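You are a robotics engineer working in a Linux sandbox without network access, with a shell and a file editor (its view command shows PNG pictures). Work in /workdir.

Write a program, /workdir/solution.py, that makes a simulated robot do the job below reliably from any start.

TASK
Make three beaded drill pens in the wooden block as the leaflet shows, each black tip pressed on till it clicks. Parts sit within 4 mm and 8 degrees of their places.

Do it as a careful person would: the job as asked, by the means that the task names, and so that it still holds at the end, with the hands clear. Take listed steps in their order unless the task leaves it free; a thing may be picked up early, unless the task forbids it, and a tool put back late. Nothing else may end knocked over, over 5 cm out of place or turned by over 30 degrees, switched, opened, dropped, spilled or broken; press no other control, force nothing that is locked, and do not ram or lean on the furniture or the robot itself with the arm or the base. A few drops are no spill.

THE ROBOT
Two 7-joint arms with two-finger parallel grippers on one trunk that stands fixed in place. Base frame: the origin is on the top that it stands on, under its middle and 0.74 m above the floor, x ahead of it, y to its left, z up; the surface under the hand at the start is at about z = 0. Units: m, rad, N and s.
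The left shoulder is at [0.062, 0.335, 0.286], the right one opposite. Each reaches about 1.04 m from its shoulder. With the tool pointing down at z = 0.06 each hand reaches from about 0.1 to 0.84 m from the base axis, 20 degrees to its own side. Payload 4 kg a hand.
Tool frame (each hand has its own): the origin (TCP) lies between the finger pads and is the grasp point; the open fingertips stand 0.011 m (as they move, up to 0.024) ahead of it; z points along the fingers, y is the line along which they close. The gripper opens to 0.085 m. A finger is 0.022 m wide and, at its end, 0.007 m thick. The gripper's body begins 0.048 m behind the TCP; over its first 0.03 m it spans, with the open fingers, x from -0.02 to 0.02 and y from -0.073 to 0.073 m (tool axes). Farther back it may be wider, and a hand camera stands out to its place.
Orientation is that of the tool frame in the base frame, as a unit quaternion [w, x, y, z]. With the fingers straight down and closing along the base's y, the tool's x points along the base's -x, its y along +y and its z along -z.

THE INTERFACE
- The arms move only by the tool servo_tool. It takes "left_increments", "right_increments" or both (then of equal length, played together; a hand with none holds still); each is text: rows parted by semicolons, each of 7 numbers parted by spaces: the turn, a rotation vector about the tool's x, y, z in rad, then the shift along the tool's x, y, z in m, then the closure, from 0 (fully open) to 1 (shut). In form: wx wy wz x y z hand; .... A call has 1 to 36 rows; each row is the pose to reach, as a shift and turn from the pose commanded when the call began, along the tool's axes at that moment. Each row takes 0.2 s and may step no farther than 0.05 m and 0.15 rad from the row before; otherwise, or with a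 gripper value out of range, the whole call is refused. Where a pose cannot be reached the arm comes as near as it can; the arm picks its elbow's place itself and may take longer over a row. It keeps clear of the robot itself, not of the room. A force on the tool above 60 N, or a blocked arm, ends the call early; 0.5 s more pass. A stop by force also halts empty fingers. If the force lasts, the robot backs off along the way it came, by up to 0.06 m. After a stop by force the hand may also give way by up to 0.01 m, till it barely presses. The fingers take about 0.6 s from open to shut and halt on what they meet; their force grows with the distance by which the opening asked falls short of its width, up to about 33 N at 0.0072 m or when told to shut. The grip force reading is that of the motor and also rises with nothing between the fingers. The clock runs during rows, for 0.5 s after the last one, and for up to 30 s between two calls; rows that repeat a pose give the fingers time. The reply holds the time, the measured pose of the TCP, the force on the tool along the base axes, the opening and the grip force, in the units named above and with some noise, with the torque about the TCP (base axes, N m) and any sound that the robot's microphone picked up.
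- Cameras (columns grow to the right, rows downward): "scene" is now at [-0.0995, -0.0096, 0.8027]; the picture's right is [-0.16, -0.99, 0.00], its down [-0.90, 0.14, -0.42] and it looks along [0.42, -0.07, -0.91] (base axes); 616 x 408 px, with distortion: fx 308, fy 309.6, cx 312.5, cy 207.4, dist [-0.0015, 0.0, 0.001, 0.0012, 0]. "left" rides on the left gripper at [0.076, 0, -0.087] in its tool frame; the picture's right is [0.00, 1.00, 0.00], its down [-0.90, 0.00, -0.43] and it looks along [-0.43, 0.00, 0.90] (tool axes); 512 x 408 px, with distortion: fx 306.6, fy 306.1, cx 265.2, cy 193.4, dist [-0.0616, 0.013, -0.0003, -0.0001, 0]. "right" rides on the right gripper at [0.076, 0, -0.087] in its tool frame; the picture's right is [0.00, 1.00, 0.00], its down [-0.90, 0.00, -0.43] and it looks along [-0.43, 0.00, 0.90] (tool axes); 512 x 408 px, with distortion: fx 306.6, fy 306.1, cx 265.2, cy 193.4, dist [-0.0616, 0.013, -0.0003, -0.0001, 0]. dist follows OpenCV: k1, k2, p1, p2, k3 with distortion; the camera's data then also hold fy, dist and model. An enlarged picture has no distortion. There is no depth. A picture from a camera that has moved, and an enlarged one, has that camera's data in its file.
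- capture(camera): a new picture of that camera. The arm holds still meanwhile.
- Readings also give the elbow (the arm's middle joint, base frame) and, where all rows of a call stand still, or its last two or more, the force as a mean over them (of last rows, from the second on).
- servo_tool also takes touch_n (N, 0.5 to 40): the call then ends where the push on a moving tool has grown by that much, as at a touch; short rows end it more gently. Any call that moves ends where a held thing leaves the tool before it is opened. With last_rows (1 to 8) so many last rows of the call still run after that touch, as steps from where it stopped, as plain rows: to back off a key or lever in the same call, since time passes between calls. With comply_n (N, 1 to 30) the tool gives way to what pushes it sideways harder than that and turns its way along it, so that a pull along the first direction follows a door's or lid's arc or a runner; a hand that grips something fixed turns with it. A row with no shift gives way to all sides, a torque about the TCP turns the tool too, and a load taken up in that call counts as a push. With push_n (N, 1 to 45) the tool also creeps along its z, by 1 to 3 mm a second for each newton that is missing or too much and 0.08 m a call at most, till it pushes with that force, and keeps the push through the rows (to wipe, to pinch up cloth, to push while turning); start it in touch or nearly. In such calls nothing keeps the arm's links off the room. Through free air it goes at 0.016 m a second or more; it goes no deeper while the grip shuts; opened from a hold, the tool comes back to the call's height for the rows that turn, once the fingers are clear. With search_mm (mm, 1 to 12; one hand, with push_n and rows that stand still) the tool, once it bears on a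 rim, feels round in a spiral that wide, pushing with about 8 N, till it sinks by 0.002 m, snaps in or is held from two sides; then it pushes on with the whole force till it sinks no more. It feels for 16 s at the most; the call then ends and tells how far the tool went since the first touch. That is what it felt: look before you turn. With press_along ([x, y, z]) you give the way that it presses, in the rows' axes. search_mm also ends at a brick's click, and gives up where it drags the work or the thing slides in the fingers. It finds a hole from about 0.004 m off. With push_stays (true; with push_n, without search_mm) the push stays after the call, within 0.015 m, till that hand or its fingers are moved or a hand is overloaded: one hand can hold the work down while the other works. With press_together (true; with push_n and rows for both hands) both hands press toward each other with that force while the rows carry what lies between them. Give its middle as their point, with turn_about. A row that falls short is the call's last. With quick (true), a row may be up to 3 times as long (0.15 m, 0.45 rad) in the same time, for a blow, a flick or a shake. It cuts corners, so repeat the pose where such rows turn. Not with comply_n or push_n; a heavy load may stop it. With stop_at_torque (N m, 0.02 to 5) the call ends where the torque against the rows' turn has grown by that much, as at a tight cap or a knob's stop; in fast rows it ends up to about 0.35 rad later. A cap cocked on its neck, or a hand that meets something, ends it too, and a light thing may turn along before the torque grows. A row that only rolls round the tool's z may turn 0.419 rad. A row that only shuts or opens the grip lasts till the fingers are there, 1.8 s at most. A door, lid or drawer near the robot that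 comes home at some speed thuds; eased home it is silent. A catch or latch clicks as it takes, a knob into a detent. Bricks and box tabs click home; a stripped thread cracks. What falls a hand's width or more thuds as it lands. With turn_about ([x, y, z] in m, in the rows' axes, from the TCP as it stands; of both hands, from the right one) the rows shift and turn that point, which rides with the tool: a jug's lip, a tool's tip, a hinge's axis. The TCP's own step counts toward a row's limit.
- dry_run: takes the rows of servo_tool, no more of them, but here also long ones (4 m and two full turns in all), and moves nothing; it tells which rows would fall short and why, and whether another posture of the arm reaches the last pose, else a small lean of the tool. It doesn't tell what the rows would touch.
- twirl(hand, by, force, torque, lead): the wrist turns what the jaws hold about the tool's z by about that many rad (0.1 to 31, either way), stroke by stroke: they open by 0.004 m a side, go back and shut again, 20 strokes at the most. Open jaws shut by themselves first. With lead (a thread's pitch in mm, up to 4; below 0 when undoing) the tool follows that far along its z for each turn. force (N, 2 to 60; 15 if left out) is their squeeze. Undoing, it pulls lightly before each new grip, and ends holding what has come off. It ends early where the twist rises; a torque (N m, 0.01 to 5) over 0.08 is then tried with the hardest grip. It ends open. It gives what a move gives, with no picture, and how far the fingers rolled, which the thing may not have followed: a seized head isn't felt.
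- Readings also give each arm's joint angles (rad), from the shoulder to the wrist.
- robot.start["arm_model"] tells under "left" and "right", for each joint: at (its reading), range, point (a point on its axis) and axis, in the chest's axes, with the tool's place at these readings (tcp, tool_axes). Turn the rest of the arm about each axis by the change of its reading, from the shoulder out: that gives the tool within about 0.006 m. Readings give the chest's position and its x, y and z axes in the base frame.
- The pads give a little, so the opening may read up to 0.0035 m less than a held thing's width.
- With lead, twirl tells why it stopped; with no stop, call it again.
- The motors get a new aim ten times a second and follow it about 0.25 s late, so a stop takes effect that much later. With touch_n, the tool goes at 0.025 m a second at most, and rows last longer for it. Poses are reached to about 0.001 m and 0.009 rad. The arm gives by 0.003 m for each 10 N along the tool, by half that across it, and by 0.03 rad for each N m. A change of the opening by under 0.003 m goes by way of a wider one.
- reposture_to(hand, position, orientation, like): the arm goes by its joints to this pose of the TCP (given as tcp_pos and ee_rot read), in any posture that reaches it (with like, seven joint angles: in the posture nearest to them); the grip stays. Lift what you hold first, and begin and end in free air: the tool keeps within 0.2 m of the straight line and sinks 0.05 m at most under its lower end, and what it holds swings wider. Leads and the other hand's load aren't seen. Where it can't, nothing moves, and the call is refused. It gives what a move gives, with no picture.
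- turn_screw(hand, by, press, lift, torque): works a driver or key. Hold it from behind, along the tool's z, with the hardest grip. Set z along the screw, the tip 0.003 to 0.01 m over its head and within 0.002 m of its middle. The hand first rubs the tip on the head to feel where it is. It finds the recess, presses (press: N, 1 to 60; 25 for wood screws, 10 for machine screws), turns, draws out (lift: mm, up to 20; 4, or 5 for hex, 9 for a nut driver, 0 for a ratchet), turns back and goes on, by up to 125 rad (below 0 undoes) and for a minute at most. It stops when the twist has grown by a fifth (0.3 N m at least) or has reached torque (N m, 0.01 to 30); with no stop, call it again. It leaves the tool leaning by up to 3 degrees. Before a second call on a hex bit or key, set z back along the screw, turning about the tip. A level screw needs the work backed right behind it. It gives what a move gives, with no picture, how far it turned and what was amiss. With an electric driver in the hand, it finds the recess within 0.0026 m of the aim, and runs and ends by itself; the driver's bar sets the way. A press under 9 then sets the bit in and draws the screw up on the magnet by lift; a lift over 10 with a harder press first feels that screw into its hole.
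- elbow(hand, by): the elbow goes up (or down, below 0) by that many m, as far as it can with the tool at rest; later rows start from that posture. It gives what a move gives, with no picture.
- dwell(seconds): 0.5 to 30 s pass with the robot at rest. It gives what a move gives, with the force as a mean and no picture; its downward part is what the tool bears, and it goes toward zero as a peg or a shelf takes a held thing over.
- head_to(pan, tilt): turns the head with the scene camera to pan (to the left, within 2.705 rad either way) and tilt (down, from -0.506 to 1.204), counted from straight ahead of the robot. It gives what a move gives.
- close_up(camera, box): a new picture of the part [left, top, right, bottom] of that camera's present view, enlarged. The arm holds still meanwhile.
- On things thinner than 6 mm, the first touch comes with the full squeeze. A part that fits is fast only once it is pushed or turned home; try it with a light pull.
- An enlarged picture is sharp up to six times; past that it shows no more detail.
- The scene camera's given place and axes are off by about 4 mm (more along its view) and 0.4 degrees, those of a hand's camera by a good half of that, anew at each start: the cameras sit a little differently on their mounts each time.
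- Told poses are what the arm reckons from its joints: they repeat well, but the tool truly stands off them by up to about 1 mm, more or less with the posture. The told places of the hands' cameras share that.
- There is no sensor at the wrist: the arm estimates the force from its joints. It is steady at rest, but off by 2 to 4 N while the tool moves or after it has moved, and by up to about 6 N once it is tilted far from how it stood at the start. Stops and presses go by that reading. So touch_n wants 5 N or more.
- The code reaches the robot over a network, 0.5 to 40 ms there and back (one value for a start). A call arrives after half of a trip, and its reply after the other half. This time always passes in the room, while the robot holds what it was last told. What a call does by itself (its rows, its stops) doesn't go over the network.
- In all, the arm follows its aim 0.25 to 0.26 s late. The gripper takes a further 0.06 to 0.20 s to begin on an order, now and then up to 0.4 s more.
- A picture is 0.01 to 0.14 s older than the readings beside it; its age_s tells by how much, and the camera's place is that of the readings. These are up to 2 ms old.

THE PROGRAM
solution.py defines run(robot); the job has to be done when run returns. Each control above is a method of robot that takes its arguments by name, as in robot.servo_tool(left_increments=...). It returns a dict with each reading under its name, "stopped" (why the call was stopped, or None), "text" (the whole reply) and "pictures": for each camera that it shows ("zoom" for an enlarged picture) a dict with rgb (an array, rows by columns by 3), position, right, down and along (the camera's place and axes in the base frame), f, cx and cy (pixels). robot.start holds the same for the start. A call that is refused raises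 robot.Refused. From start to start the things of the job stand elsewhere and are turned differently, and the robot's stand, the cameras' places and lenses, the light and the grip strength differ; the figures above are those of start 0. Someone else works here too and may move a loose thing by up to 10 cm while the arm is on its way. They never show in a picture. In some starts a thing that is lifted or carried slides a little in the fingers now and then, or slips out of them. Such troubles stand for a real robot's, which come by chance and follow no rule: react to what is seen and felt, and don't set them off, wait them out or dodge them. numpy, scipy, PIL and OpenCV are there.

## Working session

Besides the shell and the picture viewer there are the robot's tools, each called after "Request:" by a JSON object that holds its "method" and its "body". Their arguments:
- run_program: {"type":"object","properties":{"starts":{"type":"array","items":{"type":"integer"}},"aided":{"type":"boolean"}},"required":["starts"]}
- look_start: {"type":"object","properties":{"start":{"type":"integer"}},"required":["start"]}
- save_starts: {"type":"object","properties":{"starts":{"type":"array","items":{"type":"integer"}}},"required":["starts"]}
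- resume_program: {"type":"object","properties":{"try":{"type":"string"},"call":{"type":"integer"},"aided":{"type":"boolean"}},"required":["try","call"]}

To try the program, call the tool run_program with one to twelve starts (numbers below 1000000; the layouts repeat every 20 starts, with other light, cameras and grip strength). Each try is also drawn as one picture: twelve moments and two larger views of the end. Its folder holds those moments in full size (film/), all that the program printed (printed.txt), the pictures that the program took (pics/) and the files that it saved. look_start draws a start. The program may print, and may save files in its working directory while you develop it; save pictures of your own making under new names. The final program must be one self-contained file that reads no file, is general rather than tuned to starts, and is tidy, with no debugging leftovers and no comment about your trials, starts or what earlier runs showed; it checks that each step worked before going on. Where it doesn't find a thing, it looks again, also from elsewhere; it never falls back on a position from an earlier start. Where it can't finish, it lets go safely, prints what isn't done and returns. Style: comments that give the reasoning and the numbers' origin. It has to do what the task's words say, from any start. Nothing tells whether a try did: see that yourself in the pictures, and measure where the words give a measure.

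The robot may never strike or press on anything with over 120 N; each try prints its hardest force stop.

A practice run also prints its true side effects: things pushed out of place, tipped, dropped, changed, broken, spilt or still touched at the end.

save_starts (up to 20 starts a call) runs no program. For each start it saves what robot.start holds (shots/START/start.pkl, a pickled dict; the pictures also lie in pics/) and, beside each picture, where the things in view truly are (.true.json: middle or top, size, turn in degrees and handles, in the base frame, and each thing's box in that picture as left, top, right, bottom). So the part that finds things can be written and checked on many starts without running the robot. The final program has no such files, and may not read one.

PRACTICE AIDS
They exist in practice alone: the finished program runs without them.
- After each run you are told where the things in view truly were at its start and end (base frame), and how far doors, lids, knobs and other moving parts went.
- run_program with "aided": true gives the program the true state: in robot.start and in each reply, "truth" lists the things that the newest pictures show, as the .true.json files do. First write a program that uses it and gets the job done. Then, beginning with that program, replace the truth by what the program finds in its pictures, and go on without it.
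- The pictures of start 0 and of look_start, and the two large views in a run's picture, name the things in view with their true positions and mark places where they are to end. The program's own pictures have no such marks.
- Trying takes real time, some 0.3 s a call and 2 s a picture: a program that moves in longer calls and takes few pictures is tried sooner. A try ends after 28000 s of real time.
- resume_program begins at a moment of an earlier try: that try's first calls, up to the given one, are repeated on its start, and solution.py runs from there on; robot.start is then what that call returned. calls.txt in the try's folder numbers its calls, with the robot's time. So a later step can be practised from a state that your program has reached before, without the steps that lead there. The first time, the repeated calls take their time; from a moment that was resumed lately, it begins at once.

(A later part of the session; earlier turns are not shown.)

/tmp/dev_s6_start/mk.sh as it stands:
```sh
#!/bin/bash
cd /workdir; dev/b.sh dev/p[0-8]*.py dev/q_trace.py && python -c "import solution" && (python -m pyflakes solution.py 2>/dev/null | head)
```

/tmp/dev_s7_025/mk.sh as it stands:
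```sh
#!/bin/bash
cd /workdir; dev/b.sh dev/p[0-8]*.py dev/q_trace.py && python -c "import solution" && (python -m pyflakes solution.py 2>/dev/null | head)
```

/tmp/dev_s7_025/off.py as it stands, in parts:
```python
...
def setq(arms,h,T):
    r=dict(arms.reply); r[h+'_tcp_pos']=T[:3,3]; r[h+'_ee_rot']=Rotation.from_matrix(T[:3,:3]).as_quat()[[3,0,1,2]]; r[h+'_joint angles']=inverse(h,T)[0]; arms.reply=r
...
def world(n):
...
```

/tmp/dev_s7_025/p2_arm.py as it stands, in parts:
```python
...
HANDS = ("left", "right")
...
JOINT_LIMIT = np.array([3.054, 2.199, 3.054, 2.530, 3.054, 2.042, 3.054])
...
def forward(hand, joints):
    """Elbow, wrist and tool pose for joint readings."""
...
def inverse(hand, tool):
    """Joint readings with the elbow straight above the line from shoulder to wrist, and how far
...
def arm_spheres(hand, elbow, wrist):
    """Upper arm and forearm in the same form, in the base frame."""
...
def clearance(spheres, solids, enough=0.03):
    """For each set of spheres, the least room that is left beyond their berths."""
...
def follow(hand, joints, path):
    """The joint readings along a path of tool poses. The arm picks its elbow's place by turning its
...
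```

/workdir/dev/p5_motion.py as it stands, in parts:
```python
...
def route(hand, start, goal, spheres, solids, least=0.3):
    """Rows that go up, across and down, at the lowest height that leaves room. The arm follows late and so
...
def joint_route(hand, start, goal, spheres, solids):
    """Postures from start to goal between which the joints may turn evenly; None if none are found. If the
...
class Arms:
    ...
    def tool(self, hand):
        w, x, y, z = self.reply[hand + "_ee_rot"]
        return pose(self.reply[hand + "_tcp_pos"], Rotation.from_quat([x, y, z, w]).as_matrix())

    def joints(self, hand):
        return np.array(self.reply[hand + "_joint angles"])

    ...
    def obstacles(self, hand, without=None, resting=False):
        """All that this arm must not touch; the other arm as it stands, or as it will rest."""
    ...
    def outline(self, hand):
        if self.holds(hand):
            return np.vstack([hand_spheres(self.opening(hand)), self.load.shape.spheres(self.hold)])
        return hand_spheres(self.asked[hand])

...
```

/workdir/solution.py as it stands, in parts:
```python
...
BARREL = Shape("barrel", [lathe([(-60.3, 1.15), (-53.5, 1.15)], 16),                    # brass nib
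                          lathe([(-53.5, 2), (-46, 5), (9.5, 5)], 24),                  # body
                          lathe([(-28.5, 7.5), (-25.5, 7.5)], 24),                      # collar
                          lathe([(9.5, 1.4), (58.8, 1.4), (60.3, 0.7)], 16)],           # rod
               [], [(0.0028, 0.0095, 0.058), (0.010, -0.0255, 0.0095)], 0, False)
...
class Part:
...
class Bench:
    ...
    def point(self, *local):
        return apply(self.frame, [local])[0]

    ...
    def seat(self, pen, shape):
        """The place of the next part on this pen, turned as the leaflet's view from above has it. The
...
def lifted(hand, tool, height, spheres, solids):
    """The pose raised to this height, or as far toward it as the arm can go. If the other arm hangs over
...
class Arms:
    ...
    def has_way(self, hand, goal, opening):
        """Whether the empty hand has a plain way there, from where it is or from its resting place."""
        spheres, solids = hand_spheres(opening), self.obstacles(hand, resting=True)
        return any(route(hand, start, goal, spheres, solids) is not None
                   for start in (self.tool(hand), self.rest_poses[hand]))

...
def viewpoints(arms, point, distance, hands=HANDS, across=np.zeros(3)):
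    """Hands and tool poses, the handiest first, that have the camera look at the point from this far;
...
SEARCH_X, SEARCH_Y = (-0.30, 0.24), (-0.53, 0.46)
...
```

```bash
cd /workdir && cat dev/q_trace.py dev/tplan.py dev/lg.py | head -150; cat > /tmp/tj.py <<'E'
exec(open('/workdir/dev/off.py').read())
import time
for n in range(20):
    arms=world(n)
    arms.reply=arms.robot.start
    for h in sorted(HANDS, key=lambda hand: -arms.tool(hand)[2, 3]):
        sp,so=arms.outline(h),arms.obstacles(h)
        goal=arms.rest_poses[h]
        t=time.time()
        p=route(h,arms.tool(h),goal,sp,so,0.6)
        msg='rows' if p is not None else 'no rows'
        if p is not None:
            course=follow(h,arms.joints(h),p); el,wr,_=forward(h,course)
            ok=(np.linalg.norm(el[-1]-forward(h,inverse(h,p[-1])[0])[0])<0.10 and np.all(np.abs(course)<JOINT_LIMIT-0.02) and clearance(arm_spheres(h,el,wr),so).min()>0)
            msg+=' ok' if ok else ' unsuited'
        w=joint_route(h,arms.joints(h),inverse(h,goal)[0],sp,so)
        print(n,h,msg,'joint',None if w is None else len(w),'%.1fs'%(time.time()-t),np.round(arms.joints(h),2))
        setq(arms,h,goal)
E
OMP_NUM_THREADS=1 timeout 500 python /tmp/tj.py
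```

```text
# ---- development tracer (never part of the final program) ----
import sys as _sys, time as _time, pickle as _pickle, os as _os, traceback as _tb
from PIL import Image as _Image
np.set_printoptions(precision=1, suppress=True, linewidth=200)
_T = dict(f=None, n=0, job=None, fits=[], truth=None)
def _log(*a):
    j = _T['job']; print('%6.1f' % (j.arms.reply.get('clock', 0) if j else 0), *a, file=_T['f'], flush=True)
def _mname(m):
    for s, n in ((BARREL, 'barrel'), (GRIP, 'grip'), (TALL_BEAD, 'tall'), (WIDE_BEAD, 'wide'), (TIP, 'tip')):
        if m is s.model: return n
    return 'board' if m is BOARD_MODEL else 'bench' if m is BENCH_MODEL else 'block' if m is BLOCK_MODEL else 'other'
_best_fit = best_fit
def best_fit(fits, views, blurs, cover=(), draws=300):
    fit = _best_fit(fits, views, blurs, cover, draws)
    fr = _sys._getframe(1); names = []
    while fr and len(names) < 5: names.append(fr.f_code.co_name); fr = fr.f_back
    if 'sightings' not in names and 'notice' not in names and not (names[0] == 'polished' and fit.score < _sys._getframe(1).f_locals['fit'].score + 0.02):
        who = [n for n in names if n not in ('judged', 'identify', 'refit', 'polished')][0]; v = views[-1]; im = v.rgb.copy()
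        p, _, w = fit.model.seen(fit.frame, v, cover)
        for u in v.project(p): cv2.circle(im, (int(round(u[0])), int(round(u[1]))), 1, (0, 255, 0), -1)
        _T['n'] += 1; _Image.fromarray(im).save('f%03d_%s.jpg' % (_T['n'], who), quality=90)
        o = fit.mean * fit.spread
        _log('   fit#%d %s %s n=%d score %.2f' % (_T['n'], who, _mname(fit.model), len(fits), fit.score), 'mm', o[:3] * 1000, 'deg', np.degrees(o[3:]))
        j = _T['job']
        if _T.get('keep') and len(views) == 1:
            _T['fits'].append(dict(n=_T['n'], who=who, png=cv2.imencode('.png', v.rgb)[1], cam=(v.told, v.frame, v.focal, v.centre, v.distortion), shape=_mname(fit.model), guess=fit.guess, frame=fit.frame, score=fit.score,
                hand=j.hand, tool=j.hand and j.arms.tool(j.hand), opening=j.hand and j.arms.opening(j.hand), hold=j.arms.hold, load=j.arms.load and j.arms.load.colour, bench=j.bench and j.bench.frame,
                pens=j.bench and [[(q.colour, q.frame) for q in pen] for pen in j.bench.pens], truth=_T['truth']))
    return fit
_call = Arms.call
def _traced_call(self, control, **a):
    r = _call(self, control, **a); _T['truth'] = r.get('truth', _T['truth']); _T['calls'] = _T.get('calls', 0) + 1
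    h = a.get('hand') or ('left' if 'left_increments' in a else 'right')
    extra = [l for l in r['text'].split('\n') if any(k in l.lower() for k in ('heard',))]
    if control in ('servo_tool', 'reposture_to'): _T.setdefault('moves', []).append(dict(n=_T['calls'], control=control, hand=h, args=a, text=r['text'][:300], load=self.load and self.load.colour, hold=self.hold, **{k: r[k] for k in r if k.startswith(('left_', 'right_', 'clock'))}))
    short = [k for k in r if 'out of reach' in k or 'fall short' in k]
    extra += [str(r[k])[:110] for k in short]
    if r.get('stopped') or extra or ('touch_n' in a and np.abs(self.force(h)).max() > 5) or (control == 'reposture_to' and (np.abs(self.joints(h) - a['like']).max() > 0.15 or np.abs(self.force(h)).max() > 7)):
        _log('   call', _T['calls'], control, h[0], {k: v for k, v in a.items() if k.endswith('_n')}, 'stop:', r.get('stopped'), 'z %.1f' % (self.tool(h)[2, 3] * 1000), 'F', self.force(h), 'w %.1f' % (self.opening(h) * 1000), *extra)
    return r
Arms.call = _traced_call
def _wrap(owner, name, show):
    f = getattr(owner, name) if isinstance(owner, type) else globals()[name]
    def g(*a, **k):
        t = _time.process_time()
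        try: r = f(*a, **k)
        except Trouble as e:
            if not getattr(e, 'told', 0): _log('!! TROUBLE in', name, '-', e, '(call %d)' % _T['calls']); e.told = 1
            raise
        s = show(r, *a)
        if s is not None: _log(name, s, '[%.0fs cpu]' % (_time.process_time() - t) if _time.process_time() - t > 2 else '')
        return r
    setattr(owner, name, g) if isinstance(owner, type) else globals().__setitem__(name, g)
def _p(p): return '%s%s%s:%.2f' % (p.colour[:3], (p.position * 1000).round().astype(int).tolist(), '' if p.upright else 'L', p.score)
def _pl(pl): return pl and '%s cost %.1f tilt %.0f w%.0f %s' % (pl.hand, pl.cost, np.degrees(tilt_of(pl.pick)), pl.width * 1000, 'LAY' if pl.goal.pen is None else '')
_wrap(None, 'plan_for', lambda r, a, p, pen: '%s -> %s' % (_p(p), _pl(r)))
_wrap(None, 'notice', lambda r, v, b, k: (' '.join(_p(p) for p in b.loose) + ' ?? ' + ' '.join(_p(p) for p in b.doubts[:12])).replace(', ', ','))
_wrap(None, 'joint_route', lambda r, h, *a: '%s %s' % (h, r is not None and len(r)))
_wrap(None, 'camera_correction', lambda r, *a: '%.2f %s' % (r[1], r[0][:3, 3] * 1000))
_wrap(Scout, 'inspect', lambda r, s, h, p: _T.setdefault('seen', []).append((r, p.colour, p.frame)) or '%s %s%s' % (r, _p(p), '' if p.upright else ' slope %.0f' % np.degrees(np.arcsin(p.axis[2]))))
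_wrap(Scout, 'look_on_pen', lambda r, *a: r and 'rise %.1f yaw %.1f' % (r[0] * 1000, np.degrees(r[1])) or 'None')
_wrap(Job, 'press', lambda r, j, *a: '%s F %s z %.1f' % (r, j.arms.force(j.hand), j.arms.tool(j.hand)[2, 3] * 1000))
_wrap(Scout, 'look_at', lambda r, s, p, *a: '%s %s' % (r, p * 1000))
_wrap(Job, 'correct', lambda r, *a: '%s' % r)
_wrap(Job, 'slide', lambda r, j, p: '%s %s' % (r, _p(p)))
_wrap(Job, 'reach_for', lambda r, *a: _pl(r[1]))
_wrap(Job, 'grasp', lambda r, j, *a: 'w %.1f N %.0f' % (j.arms.opening(j.hand) * 1000, j.arms.reply[j.hand + '_grip_force']))
_wrap(Job, 'carry', lambda r, j, *a: 'tilt %.0f' % np.degrees(tilt_of(j.arms.tool(j.hand))))
_wrap(Job, 'lower', lambda r, *a: 'short %.1f' % (r * 1000))
_wrap(Job, 'add', lambda r, j, pen, c: '===== pen %d %s %s (call %d)' % (pen, c, r, _T['calls']))
for _n in ('pick_up', 'put_on_pen', 'set_down', 'let_go', 'make_pens'): _wrap(Job, _n, lambda *a: None)
_init = Job.__init__
def _traced_init(self, robot): _init(self, robot); _T['job'] = self
Job.__init__ = _traced_init
_run = run
def run(robot):
    _T['f'] = open('trace.txt', 'w'); _T['keep'] = True; t = _time.time()
    try: _run(robot)
    except Exception: _log(_tb.format_exc()); print(_tb.format_exc()[-700:])
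    finally:
        _log('END real %.0f' % (_time.time() - t)); _pickle.dump(_T['fits'], open('fits.pkl', 'wb')); _pickle.dump(_T.get('moves'), open('moves.pkl', 'wb'))
exec(open('/workdir/dev/off.py').read())
EXTRA={3:[('black',pose([0.203,-0.367,0.00675],frame_along([-0.793,0.609,0],Z)@turn(Z,0.45)))],4:[('black',pose([0.2,-0.037,0.00675],frame_along([-0.6,0.8,0],Z)@turn(Z,1.2)))],
       13:[('lilac',pose([0.122,0.42,0.017]))],7:[('black',pose([0.488,-0.2,0.00675],frame_along([1,0.1,0],Z)@turn(Z,0.2)))],0:[('black',pose([0.4,-0.1,0.01575],frame_along([0,1,0],Z)@turn(Z,2.2)))]}
for n in (map(int,sys.argv[1:]) if len(sys.argv)>1 else range(20)):
    arms=world(n); b=arms.bench; t0=time.time(); out=[]
    b.loose+=[Part(c,f) for c,f in EXTRA.get(n,[])]
    for step in STEPS:
        for pen in (0,1,2):
            c=step[pen]; sh=SHAPE_OF[c]; ps=[p for p in b.loose if p.colour==c]
            if ps:
                p=min(ps,key=lambda p:p.position[1])
                for k in range(5):
                    t1=time.time(); pl=plan_for(arms,p,pen); t1=time.time()-t1
                    if pl is None and k<2:
                        t2=time.time(); w=slide_for(arms,p)
                        if w: out.append(f'SLIDE {c} {w[0]} z{w[1][2,3]*1000:.0f} t{np.degrees(tilt_of(w[1])):.0f} {(w[3]*1000).round()} {t1:.0f}+{time.time()-t2:.0f}s'); p.frame=shifted(p.frame,w[3]*0.86); continue
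                    if pl is None: out.append(f'NO {c} {(b.local(BOARD,p.position)*1000).round()} {p.axis[2]:.1f} {t1:.0f}s'); break
                    h=pl.hand; setq(arms,other(h),arms.rest_poses[other(h)]); hold=np.linalg.inv(pl.pick)@p.frame; S=arms.obstacles(h,p)
                    W,cs,js=placings(h,pl.goal,hold,pl.width,S); T=W[np.argmin(cs+0.25*abs(js-inverse(h,pl.pick)[0]).max(-1))]
                    ok=route(h,shifted(pl.pick,0.04*Z),shifted(T,pl.goal.rise*Z),np.vstack([hand_spheres(pl.width),sh.spheres(hold)]),S) is not None
                    if sh is BARREL:
                        setq(arms,h,shifted(T,pl.goal.rise*Z)); arms.reply[h+'_gripper_width']=0.003; arms.load,arms.holder,arms.hold=p,h,hold; b.loose.remove(p); fr=arms.load_frame(); sw=np.cross(T[:3,1],fr[:3,2])
                        vs=viewpoints(arms,apply(fr,[-0.05*Z])[0],0.21,hands=[other(h)],across=sw); o=other(h)
                        v=next((t for _,t in vs[:24:2] if route(o,arms.rest_poses[o],t,hand_spheres(0.03),arms.obstacles(o,resting=True)) is not None),None)
                        out.append('NOWATCH%d'%len(vs) if v is None else '<%.1f>'%abs(v[:3,:3]@CAMERA_LOOKS@sw)); arms.load=None; b.loose.append(p)
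                    setq(arms,h,standoff(T))
                    if route(h,standoff(T),arms.rest_poses[h],hand_spheres(0.03),S) is None: out.append('NOREST')
                    if sh is BARREL or tilt_of(pl.pick)>0.3 or tilt_of(T)>0.3 or not ok or pl.cost>5 or pl.goal.pen is None:
                        m=apply(hold,[[0,0,np.mean([q for q in sh.stretches if q[0]==pl.width][0][1:])]])[0]
                        out.append(f'{c[:3]} {h[0]} {pl.cost:.1f} {"w%.0f "%(pl.width*1000) if sh is BARREL else ""}t{np.degrees(tilt_of(pl.pick)):.0f}/{np.degrees(tilt_of(T)):.0f} ({m[0]*1000:.0f},{(fingertips(pl.width)-m[2])*1000:.0f})'+(' ->LAY' if pl.goal.pen is None else '')+('' if ok else ' NOROUTE')+(f' {t1:.0f}s' if t1>3 else ''))
                    if pl.goal.pen is not None: break
                    p.frame=T@hold
                b.loose.remove(p)
            b.pens[pen].append(Part(c,b.seat(pen,sh)))
    print(n,'%.0fs'%(time.time()-t0),'; '.join(out),flush=True)
# helpers for logs that experiment runs saved
import pickle,glob,json,time,sys
for f in sorted(glob.glob('/workdir/dev/p[0-8]*.py')): exec(open(f).read())
from PIL import Image
np.set_printoptions(precision=3, suppress=True, linewidth=170)
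def log(r): return pickle.load(open((glob.glob(f'/workdir/runs/{r}/log.pkl') or sorted(glob.glob(f'/workdir/runs/{r}*/log.pkl')))[-1],'rb'))
def sheet(ims,cols=3,w=512,out='/tmp/a.png',tags=None):
    h=max(int(w*im.shape[0]/im.shape[1]) for im in ims); rows=-(-len(ims)//cols); W=np.zeros((rows*h,cols*w,3),np.uint8)
    for i,im in enumerate(ims):
        if im.ndim==2: im=np.dstack([im]*3)
        im=cv2.resize(np.ascontiguousarray(im).astype(np.uint8),(w,int(w*im.shape[0]/im.shape[1])),interpolation=cv2.INTER_AREA if w<im.shape[1] else cv2.INTER_CUBIC)
        if tags: cv2.putText(im,str(tags[i]),(3,13),0,0.45,(255,0,0),1)
        W[i//cols*h:i//cols*h+im.shape[0],i%cols*w:i%cols*w+w]=im
    Image.fromarray(W).save(out)
def overlay(view,items,cover=(),im=None,col=(0,255,0)):
    im=view.rgb.copy() if im is None else im
    for m,f in items:
        p,_,w=m.seen(f,view,cover)
        for u in view.project(p): cv2.circle(im,(int(round(u[0])),int(round(u[1]))),1,col,-1)
    return im
STARTS=(1,2,3,4,5,7,8,12,13,18)
CAL=pickle.load(open('/workdir/dev/cal.pkl','rb'))
def fits_of(run): return {f['n']:f for f in pickle.load(open(glob.glob(f'/workdir/runs/{run}/fits.pkl')[0],'rb'))}
def view_of(f):
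    told,frame,focal,centre,dist=f['cam']
    v=View(dict(rgb=cv2.imdecode(f['png'],1),right=told[:3,0],down=told[:3,1],along=told[:3,2],position=told[:3,3],f=focal[0],fy=focal[1],cx=centre[0],cy=centre[1],dist=dist)); v.frame=frame; return v
def pic(path):
    d=json.load(open(path[:-4]+'.json')); d['rgb']=np.array(Image.open(path).convert('RGB')); return d
0 left rows ok joint 2 0.0s [ 0.44  0.44 -0.31  1.11  0.13  1.61  2.43]
0 right rows ok joint 2 0.0s [-0.71  0.48 -1.32  1.4   0.47  1.61  2.58]
1 left rows ok joint 2 0.0s [ 0.2   0.43 -0.52  1.47  0.22  1.3   2.41]
1 right rows ok joint 2 0.0s [ 0.73  0.43  1.12  1.67 -0.4   1.29 -2.68]
2 right rows ok joint 2 0.0s [ 0.13  0.37 -0.55  1.43  0.2   1.39  2.46]
2 left rows ok joint 2 0.0s [-0.69  0.58 -1.28  1.65  0.56  1.34  2.47]
3 left rows ok joint 2 0.0s [ 0.57  0.44 -0.09  1.1   0.04  1.61  2.49]
3 right rows ok joint 2 0.0s [-2.26 -0.72 -1.25  1.78 -0.68  1.62 -2.08]
4 right rows unsuited joint 2 0.0s [-0.45  0.49 -1.02  1.46  0.42  1.42  2.56]
4 left rows ok joint 2 0.0s [-0.01  0.37 -0.69  1.52  0.24  1.34  2.44]
5 left rows ok joint 2 0.0s [ 0.5   0.42 -0.17  1.13  0.07  1.6   2.48]
5 right rows ok joint 2 0.0s [-0.84  0.62 -1.54  1.57  0.62  1.56  2.44]
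6 left rows ok joint 2 0.0s [-0.65  0.41 -1.15  1.41  0.37  1.56  2.67]
6 right rows ok joint 2 0.0s [ 0.36  0.47 -0.36  1.42  0.17  1.28  2.4 ]
7 right rows ok joint 2 0.0s [ 0.56  0.25 -0.21  1.47  0.05  1.42  2.38]
7 left rows ok joint 2 0.0s [-0.72  0.5  -1.53  1.67  0.51  1.47  2.28]
8 left rows ok joint 2 0.0s [ 0.33  0.18 -0.38  1.5   0.06  1.47  2.43]
8 right rows ok joint 2 0.0s [-0.59  0.58 -1.24  1.56  0.55  1.4   2.45]
9 left rows ok joint 2 0.0s [ 0.43  0.68 -0.32  0.89  0.2   1.59  2.46]
9 right rows ok joint 2 0.0s [ 2.1  -0.54  1.59  1.73  0.55  1.42  2.55]
10 left rows ok joint 2 0.0s [ 0.79  0.61  0.06  0.81 -0.03  1.73  2.4 ]
10 right no rows joint 3 0.1s [ 0.47  0.32  1.06  1.66 -0.29  1.33 -2.5 ]
11 right rows ok joint 2 0.0s [-0.02  0.34 -0.68  1.43  0.21  1.44  2.48]
11 left rows ok joint 2 0.0s [-0.07  0.35 -0.68  1.64  0.23  1.23  2.48]
12 left rows ok joint 2 0.0s [-0.05  0.21 -0.52  1.57  0.11  1.39  2.66]
12 right rows ok joint 2 0.0s [-0.13  0.18 -0.53  1.64  0.09  1.35  2.72]
13 left rows ok joint 2 0.0s [ 0.09  0.28 -0.48  1.4   0.13  1.49  2.57]
13 right rows ok joint 2 0.0s [-0.69  0.34 -1.31  1.65  0.33  1.41  2.48]
14 left rows unsuited joint 2 0.0s [ 2.16 -0.79  1.19  1.57  0.76  1.84  2.28]
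14 right rows ok joint 2 0.0s [ 0.62  0.29 -0.16  1.5   0.04  1.36  2.36]
15 left rows ok joint 2 0.0s [-0.14  0.24 -0.68  1.49  0.15  1.46  2.61]
15 right rows ok joint 2 0.0s [-0.01  0.37 -0.72  1.42  0.24  1.44  2.43]
16 left rows ok joint 2 0.0s [ 0.07  0.36 -0.56  1.56  0.2   1.28  2.48]
16 right rows ok joint 2 0.0s [-0.53  0.58 -1.19  1.54  0.55  1.39  2.44]
17 left rows ok joint 2 0.0s [ 0.61  0.55 -0.21  0.93  0.11  1.68  2.36]
17 right no rows joint 3 0.1s [ 0.39  0.32  0.98  1.76 -0.28  1.22 -2.48]
18 right rows ok joint 2 0.0s [-0.36  0.34 -1.04  1.52  0.3   1.45  2.45]
18 left rows ok joint 2 0.0s [-0.19  0.28 -0.7   1.73  0.19  1.2   2.58]
19 left rows ok joint 2 0.0s [ 0.57  0.51  1.32  1.61 -0.5   1.42 -2.35]
19 right rows ok joint 2 0.0s [ 0.21  0.42 -0.51  1.44  0.21  1.33  2.41]
```

```bash
cd /workdir && cat > /tmp/tj2.py <<'E'
exec(open('/workdir/dev/off.py').read())
import time
# random looks all over the table, then back to rest
rng=np.random.default_rng(1)
for n in (13,6,10,2):
    arms=world(n); b=arms.bench
    for pen in range(3): b.pens[pen].append(Part('silver',b.seat(pen,BARREL)))
    bad=0; tot=0; tj=0; nj=0
    for k in range(25):
        pt=b.point(rng.uniform(*SEARCH_X),rng.uniform(*SEARCH_Y),0.016)
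        vs=viewpoints(arms,pt,rng.choice([0.17,0.24]))
        pick=next(((h,t) for h,t in vs[:24:2] if arms.has_way(h,t,0.03)),None)
        if not pick: print(n,'no view',pt); continue
        h,t=pick; arms.asked[h]=0.03
        for goal in (t,arms.rest_poses[h]):
            sp,so=arms.outline(h),arms.obstacles(h)
            p=route(h,arms.tool(h),goal,sp,so,0.6); tot+=1
            first,last=(lifted(h,e,0.22,sp,so) for e in (arms.tool(h),goal))
            t0=time.time(); w=joint_route(h,inverse(h,first)[0],inverse(h,last)[0],sp,so); tj=max(tj,time.time()-t0)
            nj+=p is None
            if w is None: print(n,h,'no joint route','rows' if p is not None else 'NO ROWS',pt,goal is t); bad+=1
            setq(arms,h,goal)
    print(n,tot,'bad',bad,'norows',nj,'tmax %.1f'%tj)
E
OMP_NUM_THREADS=1 timeout 500 python /tmp/tj2.py; dev/mk.sh; wc -l solution.py
```

```text
13 50 bad 0 norows 0 tmax 0.0
6 no view [ 0.192 -0.28   0.016]
6 no view [ 0.034 -0.013  0.016]
6 46 bad 0 norows 0 tmax 0.0
10 no view [0.179 0.454 0.016]
10 48 bad 0 norows 0 tmax 0.0
2 no view [ 0.029 -0.028  0.016]
2 48 bad 0 norows 0 tmax 0.0
2246 solution.py
```

Request:
{"method": "run_program", "body": {"starts": [66,50,73,75,57,39,62,78,63,64,52,49]}}

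```text
start 66: the simulator could not run this start; take another

start 50: the program ran to its end; ended at 896 s after 630 calls; force stops 0; side effects: none; picture: runs/030_start50/film.png
truly, at the start (base frame, m): silver pen barrel middle [0.286, 0.275, 0.034], turned 90.0 degrees; lilac pen grip middle [0.474, 0.405, 0.017], turned 68.0 degrees; red bead middle [0.276, -0.415, 0.008], turned -28.0 degrees; orange bead middle [0.381, 0.131, 0.016], turned -20.0 degrees; yellow bead middle [0.338, -0.378, 0.017], turned -179.0 degrees; silver pen barrel middle [0.286, 0.215, 0.034], turned 90.0 degrees; lilac pen grip middle [0.219, 0.084, 0.026], turned -86.0 degrees; green bead middle [0.179, -0.245, 0.008], turned -132.0 degrees; teal bead middle [0.237, -0.295, 0.016], turned -161.0 degrees; blue bead middle [0.168, -0.101, 0.008], turned -167.0 degrees; silver pen barrel middle [0.286, 0.155, 0.034], turned 90.0 degrees; lilac pen grip middle [0.447, 0.323, 0.026], turned -88.0 degrees; purple bead middle [0.217, -0.052, 0.017], turned -131.0 degrees; pink bead middle [0.365, -0.308, 0.016], turned -23.0 degrees; white bead middle [0.388, -0.043, 0.017], turned 174.0 degrees; black placer tip middle [0.449, -0.35, 0.021], turned 101.0 degrees
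truly, at the end (base frame, m): silver pen barrel middle [0.315, -0.07, 0.078], turned 42.0 degrees; lilac pen grip middle [0.315, -0.004, 0.069], turned -22.0 degrees; silver pen barrel middle [0.315, -0.005, 0.078], turned 40.0 degrees; lilac pen grip middle [0.314, 0.06, 0.069], turned -102.0 degrees; silver pen barrel middle [0.315, 0.06, 0.078], turned 40.0 degrees; lilac pen grip middle [0.316, -0.069, 0.069], turned -129.0 degrees; purple bead middle [0.315, -0.069, 0.095], turned -122.0 degrees; pink bead middle [0.316, -0.069, 0.109], turned 45.0 degrees; white bead middle [0.315, -0.069, 0.123], turned 150.0 degrees; black placer tip middle [0.315, -0.07, 0.142], turned 90.0 degrees; black placer tip middle [0.315, 0.06, 0.143], turned 91.0 degrees; black placer tip middle [0.315, -0.005, 0.142], turned 90.0 degrees; pink t-shirt middle [0.314, 0.535, 0.036], its own corners (two of the hem, then the upper outer ends) [[0.307, 0.599, 0.005], [0.294, 0.567, 0.006], [0.332, 0.457, 0.005], [0.282, 0.613, 0.006]], the middle of its top edge [0.346, 0.595, 0.037], 20% lying open; white washing basket middle [0.415, 0.54, 0.03], turned -90.0 degrees; yellow t-shirt middle [0.558, 0.535, 0.036], its own corners (two of the hem, then the upper outer ends) [[0.551, 0.599, 0.005], [0.538, 0.567, 0.006], [0.576, 0.457, 0.005], [0.526, 0.613, 0.006]], the middle of its top edge [0.59, 0.595, 0.037], 20% lying open
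Pen 3, lilac grip: the left arm didn't arrive: stopped in row 11 (left hand): the held thing left the tool; the commanded pose is now the measured one.

start 73: the simulator could not run this start; take another

start 75: the simulator could not run this start; take another

start 57: the program ran to its end; ended at 852 s after 619 calls; force stops 0; side effects: none; picture: runs/030_start57/film.png
truly, at the start (base frame, m): silver pen barrel middle [0.286, 0.275, 0.034], turned 90.0 degrees; lilac pen grip middle [0.396, 0.412, 0.014], turned -14.0 degrees; red bead middle [0.445, -0.271, 0.017], turned -45.0 degrees; orange bead middle [0.201, 0.058, 0.007], turned -3.0 degrees; yellow bead middle [0.36, -0.475, 0.008], turned 172.0 degrees; silver pen barrel middle [0.286, 0.215, 0.034], turned 90.0 degrees; lilac pen grip middle [0.069, 0.232, 0.017], turned -157.0 degrees; green bead middle [0.432, -0.351, 0.017], turned 2.0 degrees; teal bead middle [0.165, -0.301, 0.007], turned 66.0 degrees; blue bead middle [0.359, -0.433, 0.008], turned 5.0 degrees; silver pen barrel middle [0.286, 0.155, 0.034], turned 90.0 degrees; lilac pen grip middle [0.241, 0.326, 0.026], turned 125.0 degrees; purple bead middle [0.398, -0.216, 0.017], turned -43.0 degrees; pink bead middle [0.29, -0.42, 0.007], turned 0.0 degrees; white bead middle [0.34, -0.377, 0.017], turned 93.0 degrees; black placer tip middle [0.134, -0.237, 0.012], turned 101.0 degrees
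truly, at the end (base frame, m): silver pen barrel middle [0.315, -0.07, 0.078], turned 9.0 degrees; lilac pen grip middle [0.315, -0.07, 0.069], turned -86.0 degrees; red bead middle [0.315, 0.06, 0.095], turned 34.0 degrees; orange bead middle [0.315, 0.06, 0.109], turned 3.0 degrees; yellow bead middle [0.315, 0.06, 0.123], turned 176.0 degrees; silver pen barrel middle [0.315, -0.005, 0.078], turned 20.0 degrees; lilac pen grip middle [0.315, -0.005, 0.069], turned 173.0 degrees; green bead middle [0.315, -0.006, 0.095], turned 30.0 degrees; teal bead middle [0.315, -0.005, 0.109], turned 45.0 degrees; blue bead middle [0.314, -0.005, 0.123], turned 0.0 degrees; silver pen barrel middle [0.315, 0.06, 0.078], turned 36.0 degrees; lilac pen grip middle [0.315, 0.06, 0.069], turned 47.0 degrees; purple bead middle [0.315, -0.07, 0.095], turned -34.0 degrees; pink bead middle [0.315, -0.07, 0.109], turned -47.0 degrees; white bead middle [0.315, -0.07, 0.123], turned 81.0 degrees; black placer tip middle [0.315, -0.07, 0.142], turned 90.0 degrees

start 39: the program ran to its end; ended at 1012 s after 710 calls; force stops 0; side effects: none; picture: runs/030_start39/film.png
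truly, at the start (base frame, m): silver pen barrel middle [0.287, 0.374, 0.034], turned 90.0 degrees; lilac pen grip middle [0.147, 0.138, 0.017], turned -68.0 degrees; red bead middle [0.516, 0.087, 0.009], turned -114.0 degrees; orange bead middle [0.158, -0.215, 0.007], turned -130.0 degrees; yellow bead middle [0.388, 0.18, 0.017], turned 166.0 degrees; silver pen barrel middle [0.287, 0.314, 0.034], turned 90.0 degrees; lilac pen grip middle [0.375, 0.305, 0.026], turned 92.0 degrees; green bead middle [0.332, -0.14, 0.017], turned -151.0 degrees; teal bead middle [0.189, 0.194, 0.007], turned -108.0 degrees; blue bead middle [0.2, 0.013, 0.008], turned 172.0 degrees; silver pen barrel middle [0.287, 0.254, 0.034], turned 90.0 degrees; purple bead middle [0.233, -0.334, 0.008], turned -158.0 degrees; pink bead middle [0.167, 0.231, 0.007], turned -169.0 degrees; white bead middle [0.422, -0.264, 0.017], turned 14.0 degrees; black placer tip middle [0.155, -0.257, 0.012], turned 38.0 degrees; black placer tip middle [0.387, 0.03, 0.021], turned 81.0 degrees
truly, at the end (base frame, m): silver pen barrel middle [0.315, 0.03, 0.078], turned 49.0 degrees; lilac pen grip middle [0.315, 0.095, 0.069], turned 37.0 degrees; yellow bead middle [0.314, 0.16, 0.123], turned -179.0 degrees; lilac pen grip middle [0.315, 0.16, 0.069], turned 42.0 degrees; green bead middle [0.315, 0.095, 0.095], turned -152.0 degrees; lilac pen grip middle [0.315, 0.03, 0.069], turned -2.0 degrees; purple bead middle [0.315, 0.03, 0.095], turned -90.0 degrees; pink bead middle [0.315, 0.03, 0.108], turned -180.0 degrees; white bead middle [0.315, 0.03, 0.122], turned 29.0 degrees; black placer tip middle [0.315, 0.03, 0.142], turned 89.0 degrees; black placer tip middle [0.315, 0.095,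 0.142], turned 91.0 degrees; pink t-shirt middle [0.314, 0.635, 0.036], its own corners (two of the hem, then the upper outer ends) [[0.307, 0.699, 0.005], [0.294, 0.667, 0.006], [0.333, 0.557, 0.005], [0.282, 0.713, 0.006]], the middle of its top edge [0.346, 0.694, 0.037], 20% lying open; white washing basket middle [0.415, 0.64, 0.03], turned -90.0 degrees; yellow t-shirt middle [0.558, 0.635, 0.036], its own corners (two of the hem, then the upper outer ends) [[0.551, 0.699, 0.005], [0.538, 0.667, 0.006], [0.577, 0.557, 0.005], [0.526, 0.713, 0.006]], the middle of its top edge [0.59, 0.694, 0.037], 20% lying open
Pen 2, lilac grip: lifting the lilac grip: stopped in row 5 (right hand): the held thing left the tool; the commanded pose is now the measured one.
Not sure that the black tip on pen 1 sits as it should.

start 62: the simulator could not run this start; take another

start 78: the program ran to its end; ended at 1059 s after 698 calls; force stops 0; side effects: none; picture: runs/030_start78/film.png
truly, at the start (base frame, m): silver pen barrel middle [0.236, 0.375, 0.034], turned 90.0 degrees; lilac pen grip middle [0.329, 0.411, 0.026], turned -50.0 degrees; red bead middle [0.348, -0.281, 0.017], turned -22.0 degrees; orange bead middle [0.301, -0.138, 0.016], turned -42.0 degrees; yellow bead middle [0.252, -0.199, 0.017], turned 90.0 degrees; silver pen barrel middle [0.236, 0.315, 0.034], turned 90.0 degrees; lilac pen grip middle [0.151, 0.232, 0.017], turned 168.0 degrees; green bead middle [0.386, -0.148, 0.017], turned -118.0 degrees; teal bead middle [0.123, -0.056, 0.007], turned -128.0 degrees; blue bead middle [0.177, -0.319, 0.008], turned 87.0 degrees; silver pen barrel middle [0.236, 0.255, 0.034], turned 90.0 degrees; lilac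 pen grip middle [0.346, 0.349, 0.026], turned -167.0 degrees; purple bead middle [0.363, -0.026, 0.017], turned -178.0 degrees; pink bead middle [0.15, 0.139, 0.007], turned -119.0 degrees; white bead middle [0.245, -0.339, 0.008], turned 106.0 degrees; black placer tip middle [0.375, -0.379, 0.012], turned 176.0 degrees
truly, at the end (base frame, m): silver pen barrel middle [0.265, 0.03, 0.078], turned 36.0 degrees; lilac pen grip middle [0.265, 0.095, 0.069], turned 2.0 degrees; silver pen barrel middle [0.265, 0.095, 0.078], turned 53.0 degrees; lilac pen grip middle [0.265, 0.03, 0.069], turned 171.0 degrees; green bead middle [0.265, 0.096, 0.095], turned -88.0 degrees; teal bead middle [0.265, 0.096, 0.109], turned -90.0 degrees; blue bead middle [0.265, 0.096, 0.123], turned 63.0 degrees; silver pen barrel middle [0.265, 0.16, 0.078], turned 38.0 degrees; lilac pen grip middle [0.265, 0.16, 0.069], turned -138.0 degrees; purple bead middle [0.265, 0.03, 0.095], turned -154.0 degrees; pink bead middle [0.265, 0.03, 0.109], turned -136.0 degrees; white bead middle [0.265, 0.031, 0.123], turned 179.0 degrees; black placer tip middle [0.265, 0.095, 0.143], turned -90.0 degrees; black placer tip middle [0.265, 0.16, 0.142], turned -91.0 degrees; black placer tip middle [0.265, 0.03, 0.143], turned -90.0 degrees; pink t-shirt middle [0.264, 0.635, 0.036], its own corners (two of the hem, then the upper outer ends) [[0.257, 0.699, 0.005], [0.244, 0.667, 0.006], [0.282, 0.557, 0.005], [0.232, 0.713, 0.006]], the middle of its top edge [0.296, 0.695, 0.037], 20% lying open

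start 63: the program ran to its end; ended at 1142 s after 748 calls; force stops 0; side effects: none; picture: runs/030_start63/film.png
truly, at the start (base frame, m): silver pen barrel middle [0.286, 0.225, 0.034], turned 90.0 degrees; lilac pen grip middle [0.468, 0.362, 0.014], turned 131.0 degrees; red bead middle [0.467, -0.152, 0.017], turned 113.0 degrees; orange bead middle [0.46, 0.094, 0.016], turned -20.0 degrees; yellow bead middle [0.441, -0.087, 0.017], turned -157.0 degrees; silver pen barrel middle [0.286, 0.165, 0.034], turned 90.0 degrees; lilac pen grip middle [0.421, 0.054, 0.026], turned 133.0 degrees; green bead middle [0.234, -0.335, 0.017], turned 48.0 degrees; teal bead middle [0.186, -0.27, 0.007], turned -133.0 degrees; blue bead middle [0.474, -0.046, 0.017], turned 45.0 degrees; silver pen barrel middle [0.286, 0.105, 0.034], turned 90.0 degrees; lilac pen grip middle [0.463, 0.233, 0.026], turned 49.0 degrees; purple bead middle [0.203, -0.136, 0.008], turned 94.0 degrees; pink bead middle [0.354, -0.35, 0.016], turned 148.0 degrees; white bead middle [0.205, -0.201, 0.008], turned 62.0 degrees; black placer tip middle [0.437, -0.421, 0.021], turned 94.0 degrees
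truly, at the end (base frame, m): silver pen barrel middle [0.315, -0.12, 0.078], turned 25.0 degrees; lilac pen grip middle [0.315, -0.12, 0.069], turned 90.0 degrees; red bead middle [0.315, 0.01, 0.095], turned 154.0 degrees; orange bead middle [0.315, 0.01, 0.109], turned -44.0 degrees; yellow bead middle [0.315, 0.01, 0.123], turned -179.0 degrees; silver pen barrel middle [0.315, -0.055, 0.078], turned 38.0 degrees; lilac pen grip middle [0.315, 0.01, 0.069], turned 147.0 degrees; blue bead middle [0.315, -0.054, 0.123], turned 31.0 degrees; silver pen barrel middle [0.315, 0.01, 0.078], turned 24.0 degrees; lilac pen grip middle [0.315, -0.055, 0.069], turned 10.0 degrees; purple bead middle [0.315, -0.12, 0.095], turned 152.0 degrees; pink bead middle [0.315, -0.12, 0.109], turned 135.0 degrees; white bead middle [0.315, -0.12, 0.123], turned 90.0 degrees; black placer tip middle [0.315, 0.01, 0.143], turned 89.0 degrees; black placer tip middle [0.315, -0.055, 0.142], turned -91.0 degrees; black placer tip middle [0.315, -0.12, 0.142], turned 89.0 degrees
Pen 1, red bead: the right arm didn't arrive: stopped in row 1 (right hand): the held thing left the tool; the commanded pose is now the measured one.

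start 64: the simulator could not run this start; take another

start 52: the simulator could not run this start; take another

start 49: the program ran to its end; ended at 1027 s after 716 calls; force stops 0; side effects: none; picture: runs/030_start49/film.png
truly, at the start (base frame, m): silver pen barrel middle [0.286, 0.275, 0.034], turned 90.0 degrees; lilac pen grip middle [0.08, 0.088, 0.017], turned 4.0 degrees; red bead middle [0.403, -0.085, 0.017], turned 68.0 degrees; orange bead middle [0.417, -0.198, 0.016], turned -108.0 degrees; yellow bead middle [0.455, -0.258, 0.017], turned 90.0 degrees; silver pen barrel middle [0.286, 0.215, 0.034], turned 90.0 degrees; lilac pen grip middle [0.336, 0.412, 0.016], turned 119.0 degrees; green bead middle [0.448, -0.006, 0.017], turned -169.0 degrees; teal bead middle [0.505, -0.07, 0.007], turned -28.0 degrees; blue bead middle [0.267, -0.264, 0.017], turned -86.0 degrees; silver pen barrel middle [0.286, 0.155, 0.034], turned 90.0 degrees; lilac pen grip middle [0.135, 0.156, 0.017], turned 38.0 degrees; purple bead middle [0.295, -0.377, 0.017], turned -90.0 degrees; pink bead middle [0.186, -0.083, 0.007], turned 161.0 degrees; white bead middle [0.489, -0.025, 0.008], turned -78.0 degrees; black placer tip middle [0.413, -0.363, 0.021], turned -85.0 degrees
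truly, at the end (base frame, m): lilac pen grip middle [0.315, -0.07, 0.069], turned -76.0 degrees; orange bead middle [0.316, 0.06, 0.109], turned -90.0 degrees; yellow bead middle [0.316, 0.06, 0.123], turned 175.0 degrees; lilac pen grip middle [0.315, -0.004, 0.069], turned -140.0 degrees; teal bead middle [0.315, -0.005, 0.109], turned 0.0 degrees; blue bead middle [0.315, -0.005, 0.123], turned -60.0 degrees; lilac pen grip middle [0.315, 0.06, 0.069], turned -8.0 degrees; purple bead middle [0.316, -0.07, 0.095], turned -88.0 degrees; pink bead middle [0.316, -0.07, 0.109], turned -179.0 degrees; white bead middle [0.316, -0.07, 0.123], turned -88.0 degrees; black placer tip middle [0.315, -0.005, 0.143], turned -88.0 degrees; black placer tip middle [0.315, -0.07, 0.143], turned -90.0 degrees; black placer tip middle [0.315, 0.06, 0.143], turned 89.0 degrees; pink t-shirt middle [0.314, 0.535, 0.036], its own corners (two of the hem, then the upper outer ends) [[0.307, 0.599, 0.005], [0.294, 0.567, 0.006], [0.332, 0.457, 0.005], [0.282, 0.613, 0.006]], the middle of its top edge [0.346, 0.595, 0.037], 20% lying open; white washing basket middle [0.415, 0.54, 0.03], turned -90.0 degrees; yellow t-shirt middle [0.558, 0.535, 0.036], its own corners (two of the hem, then the upper outer ends) [[0.551, 0.599, 0.005], [0.538, 0.567, 0.006], [0.576, 0.457, 0.005], [0.526, 0.613, 0.006]], the middle of its top edge [0.59, 0.595, 0.037], 20% lying open
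```

```bash
cd /workdir; ls -d runs/03*; cat dev/sum.py; python dev/sum.py 030 2>&1 | cut -c1-260 | head -120
```

```text
runs/030_start39
runs/030_start49
runs/030_start50
runs/030_start52
runs/030_start57
runs/030_start62
runs/030_start63
runs/030_start64
runs/030_start66
runs/030_start73
runs/030_start75
runs/030_start78
# brief of a batch: python dev/sum.py RUNPREFIX
import sys,glob,re
for d in sorted(glob.glob('/workdir/runs/%s_*'%sys.argv[1]),key=lambda d:int(d.split('start')[-1])):
    try: L=open(d+'/trace.txt').read().split('\n')
    except FileNotFoundError: print(d,'no trace'); continue
    adds=[l for l in L if '=====' in l]; ok=sum('True' in l for l in adds)
    N=[int(m.group(1)) for l in L for m in [re.search(r'grasp w \S+ N (\d+)',l)] if m]
    print('##',d.split('/')[-1],'added',ok,L[-2].strip(),'grip',N and max(N),'LAY',sum('reach_for' in l and 'LAY' in l for l in L),'looks',sum(' look_at ' in l for l in L)-1)
    for l in L:
        m=re.search(r'look_on_pen rise (\S+) yaw (\S+)',l); s=re.search(r'lower short (\S+)',l); f=re.search(r'(measure_hold|measure_pen|look_on_pen) (\S+) n=(\d+) score (\S+)',l)
        if ('!!' in l or 'Error' in l or 'inspect False' in l or ('heard' in l and 'snap' not in l) or 'press False' in l or 'look_on_pen None' in l or (m and (abs(float(m.group(1)))>2 or abs(float(m.group(2)))>5))
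            or (s and float(s.group(1))>5.5) or (f and (float(f.group(4))<0.42 or int(f.group(3))>1)) or ('stop: ' in l and 'stop: None' not in l and 'touch_n' not in l)): print('  ',l.strip()[:150])
## 030_start39 added 18 1012.5 END real 2573 grip 39 LAY 1 looks 4
   272.7    call 188 servo_tool r {} stop: stopped in row 5 (right hand): the held thing left the tool; the commanded pose is now the measured one z 83.4
   272.7 !! TROUBLE in pick_up - lifting the lilac grip: stopped in row 5 (right hand): the held thing left the tool; the commanded pose is now the measu
   904.5    fit#91 measure_hold tip n=22 score 0.72 mm [-0.9 -0.   1. ] deg [-0.2  3.2  0.5]
   928.2 press False F [ 1.6 -1.3  1.8] z 155.1
   929.7    call 639 servo_tool l {} stop: None z 153.9 F [ 0.2 -0.8  0. ] w 20.4 heard: thud
   932.3    fit#94 look_on_pen tip n=1 score 0.29 mm [ 1.9 -1.  -9.7] deg [ 0.2  0.4 -3.5]
   932.3    fit#95 look_on_pen tip n=39 score 0.26 mm [ 2.6 -0.8 -8.1] deg [-0.2  0.7 -7.3]
   932.3    fit#96 look_on_pen tip n=16 score 0.33 mm [-0.2 -0.1 -1.6] deg [ 0.3  0.4 -2.4]
   932.3 look_on_pen rise -9.8 yaw -40.7
## 030_start49 added 18 1026.7 END real 2556 grip 19 LAY 0 looks 11
   352.7 inspect False lil[561, -251, 18]L:0.30 slope 48
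   414.4 inspect False lil[560, -251, 17]L:0.15 slope 42
   532.0 look_on_pen rise 0.6 yaw 5.2
   549.9    fit#53 look_on_pen tall n=3 score 0.76 mm [ 0.2 -0.   0.5] deg [ 0.2 -0.  -0.5]
   840.7 inspect False whi[220, 383, 17]L:0.19 slope -1 [5s cpu]
   873.9    fit#96 measure_hold tall n=9 score 0.65 mm [ 1.  -0.  -1.5] deg [ 0.3 -0.  -0.3]
   1005.5    fit#109 measure_hold tip n=22 score 0.67 mm [-0.2  0.   0.1] deg [-0.2  1.6  0. ]
## 030_start50 added 18 896.3 END real 2338 grip 38 LAY 0 looks 3
   329.1    call 217 servo_tool l {} stop: stopped in row 11 (left hand): the held thing left the tool; the commanded pose is now the measured one z 159.
   329.1 !! TROUBLE in carry - the left arm didn't arrive: stopped in row 11 (left hand): the held thing left the tool; the commanded pose is now the mea
## 030_start52 added 0 35.8    fit#4 survey bench n=1 score 0.75 mm [-3.1  0.7 -2.5] deg [0.1 0.2 0. ] grip [] LAY 0 looks 0
## 030_start57 added 18 852.3 END real 2277 grip 22 LAY 0 looks 3
   342.8    fit#37 measure_hold grip n=7 score 0.59 mm [ 1.4  0.  -0.7] deg [ 0.6 -0.1  0. ]
   347.6    fit#39 measure_hold grip n=45 score 0.60 mm [ 1.9 -1.2  7.6] deg [-0.4 -6.6  0. ]
   397.8    fit#45 measure_hold tall n=9 score 0.68 mm [ 1.5  0.1 -2.1] deg [ 0.6 -0.3  1.6]
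## 030_start62 added 0 37.1    fit#8 survey bench n=1 score 0.71 mm [-3.6  3.3  0.1] deg [0.  0.3 0.3] grip [] LAY 0 looks 0
## 030_start63 added 18 1141.7 END real 2698 grip 27 LAY 3 looks 4
   439.6    call 271 servo_tool r {} stop: stopped in row 1 (right hand): the held thing left the tool; the commanded pose is now the measured one z 78.1
   439.6 !! TROUBLE in carry - the right arm didn't arrive: stopped in row 1 (right hand): the held thing left the tool; the commanded pose is now the me
   595.1    fit#56 measure_hold tall n=9 score 0.76 mm [-0.   0.  -0.2] deg [ 0.1 -0.3 -1.8]
   741.2    fit#73 measure_hold tall n=9 score 0.73 mm [-0.2  0.1  0.2] deg [ 0.9  0.2 -4.5]
   1031.2    fit#107 measure_hold tip n=22 score 0.68 mm [ 0.5 -0.   0.4] deg [-0.1  0.2  0.2]
   1098.0 lower short 7.7
## 030_start64 added 0 32.7    fit#4 survey bench n=1 score 0.79 mm [  3.  -11.9   0.4] deg [-0.1  0.1 -0.5] grip [] LAY 0 looks 0
## 030_start66 added 0 38.0    fit#8 survey bench n=1 score 0.74 mm [4.4 8.  6.5] deg [0.3 0.1 0.2] grip [] LAY 0 looks 0
## 030_start73 added 0 29.8    fit#4 survey bench n=1 score 0.70 mm [-2.   0.5  0.8] deg [-0.   0.3  0.5] grip [] LAY 0 looks 0
## 030_start75 added 0 24.0    fit#4 survey bench n=1 score 0.74 mm [-4.7 -3.3 -3.9] deg [ 0.1  0.3 -0.3] grip [] LAY 0 looks 0
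## 030_start78 added 18 1059.4 END real 2503 grip 20 LAY 3 looks 4
   321.2 lower short 32.9
   621.7    fit#55 measure_pen other n=1 score 0.37 mm [-0.2 -0.7 -0.1] deg [-0.1  0.5 -0. ]
   808.6    fit#75 measure_pen other n=1 score 0.41 mm [-0.1 -1.   0.1] deg [-0.3  0.1 -0. ]
   959.2    fit#94 measure_hold tip n=22 score 0.72 mm [0.1 0.  0.1] deg [ 0.3 -1.2 -1.4]
   1004.8    fit#98 measure_hold tip n=22 score 0.73 mm [0.1 0.  0.6] deg [-0.2 -0.1  1.4]
   1015.7 lower short 6.8
```

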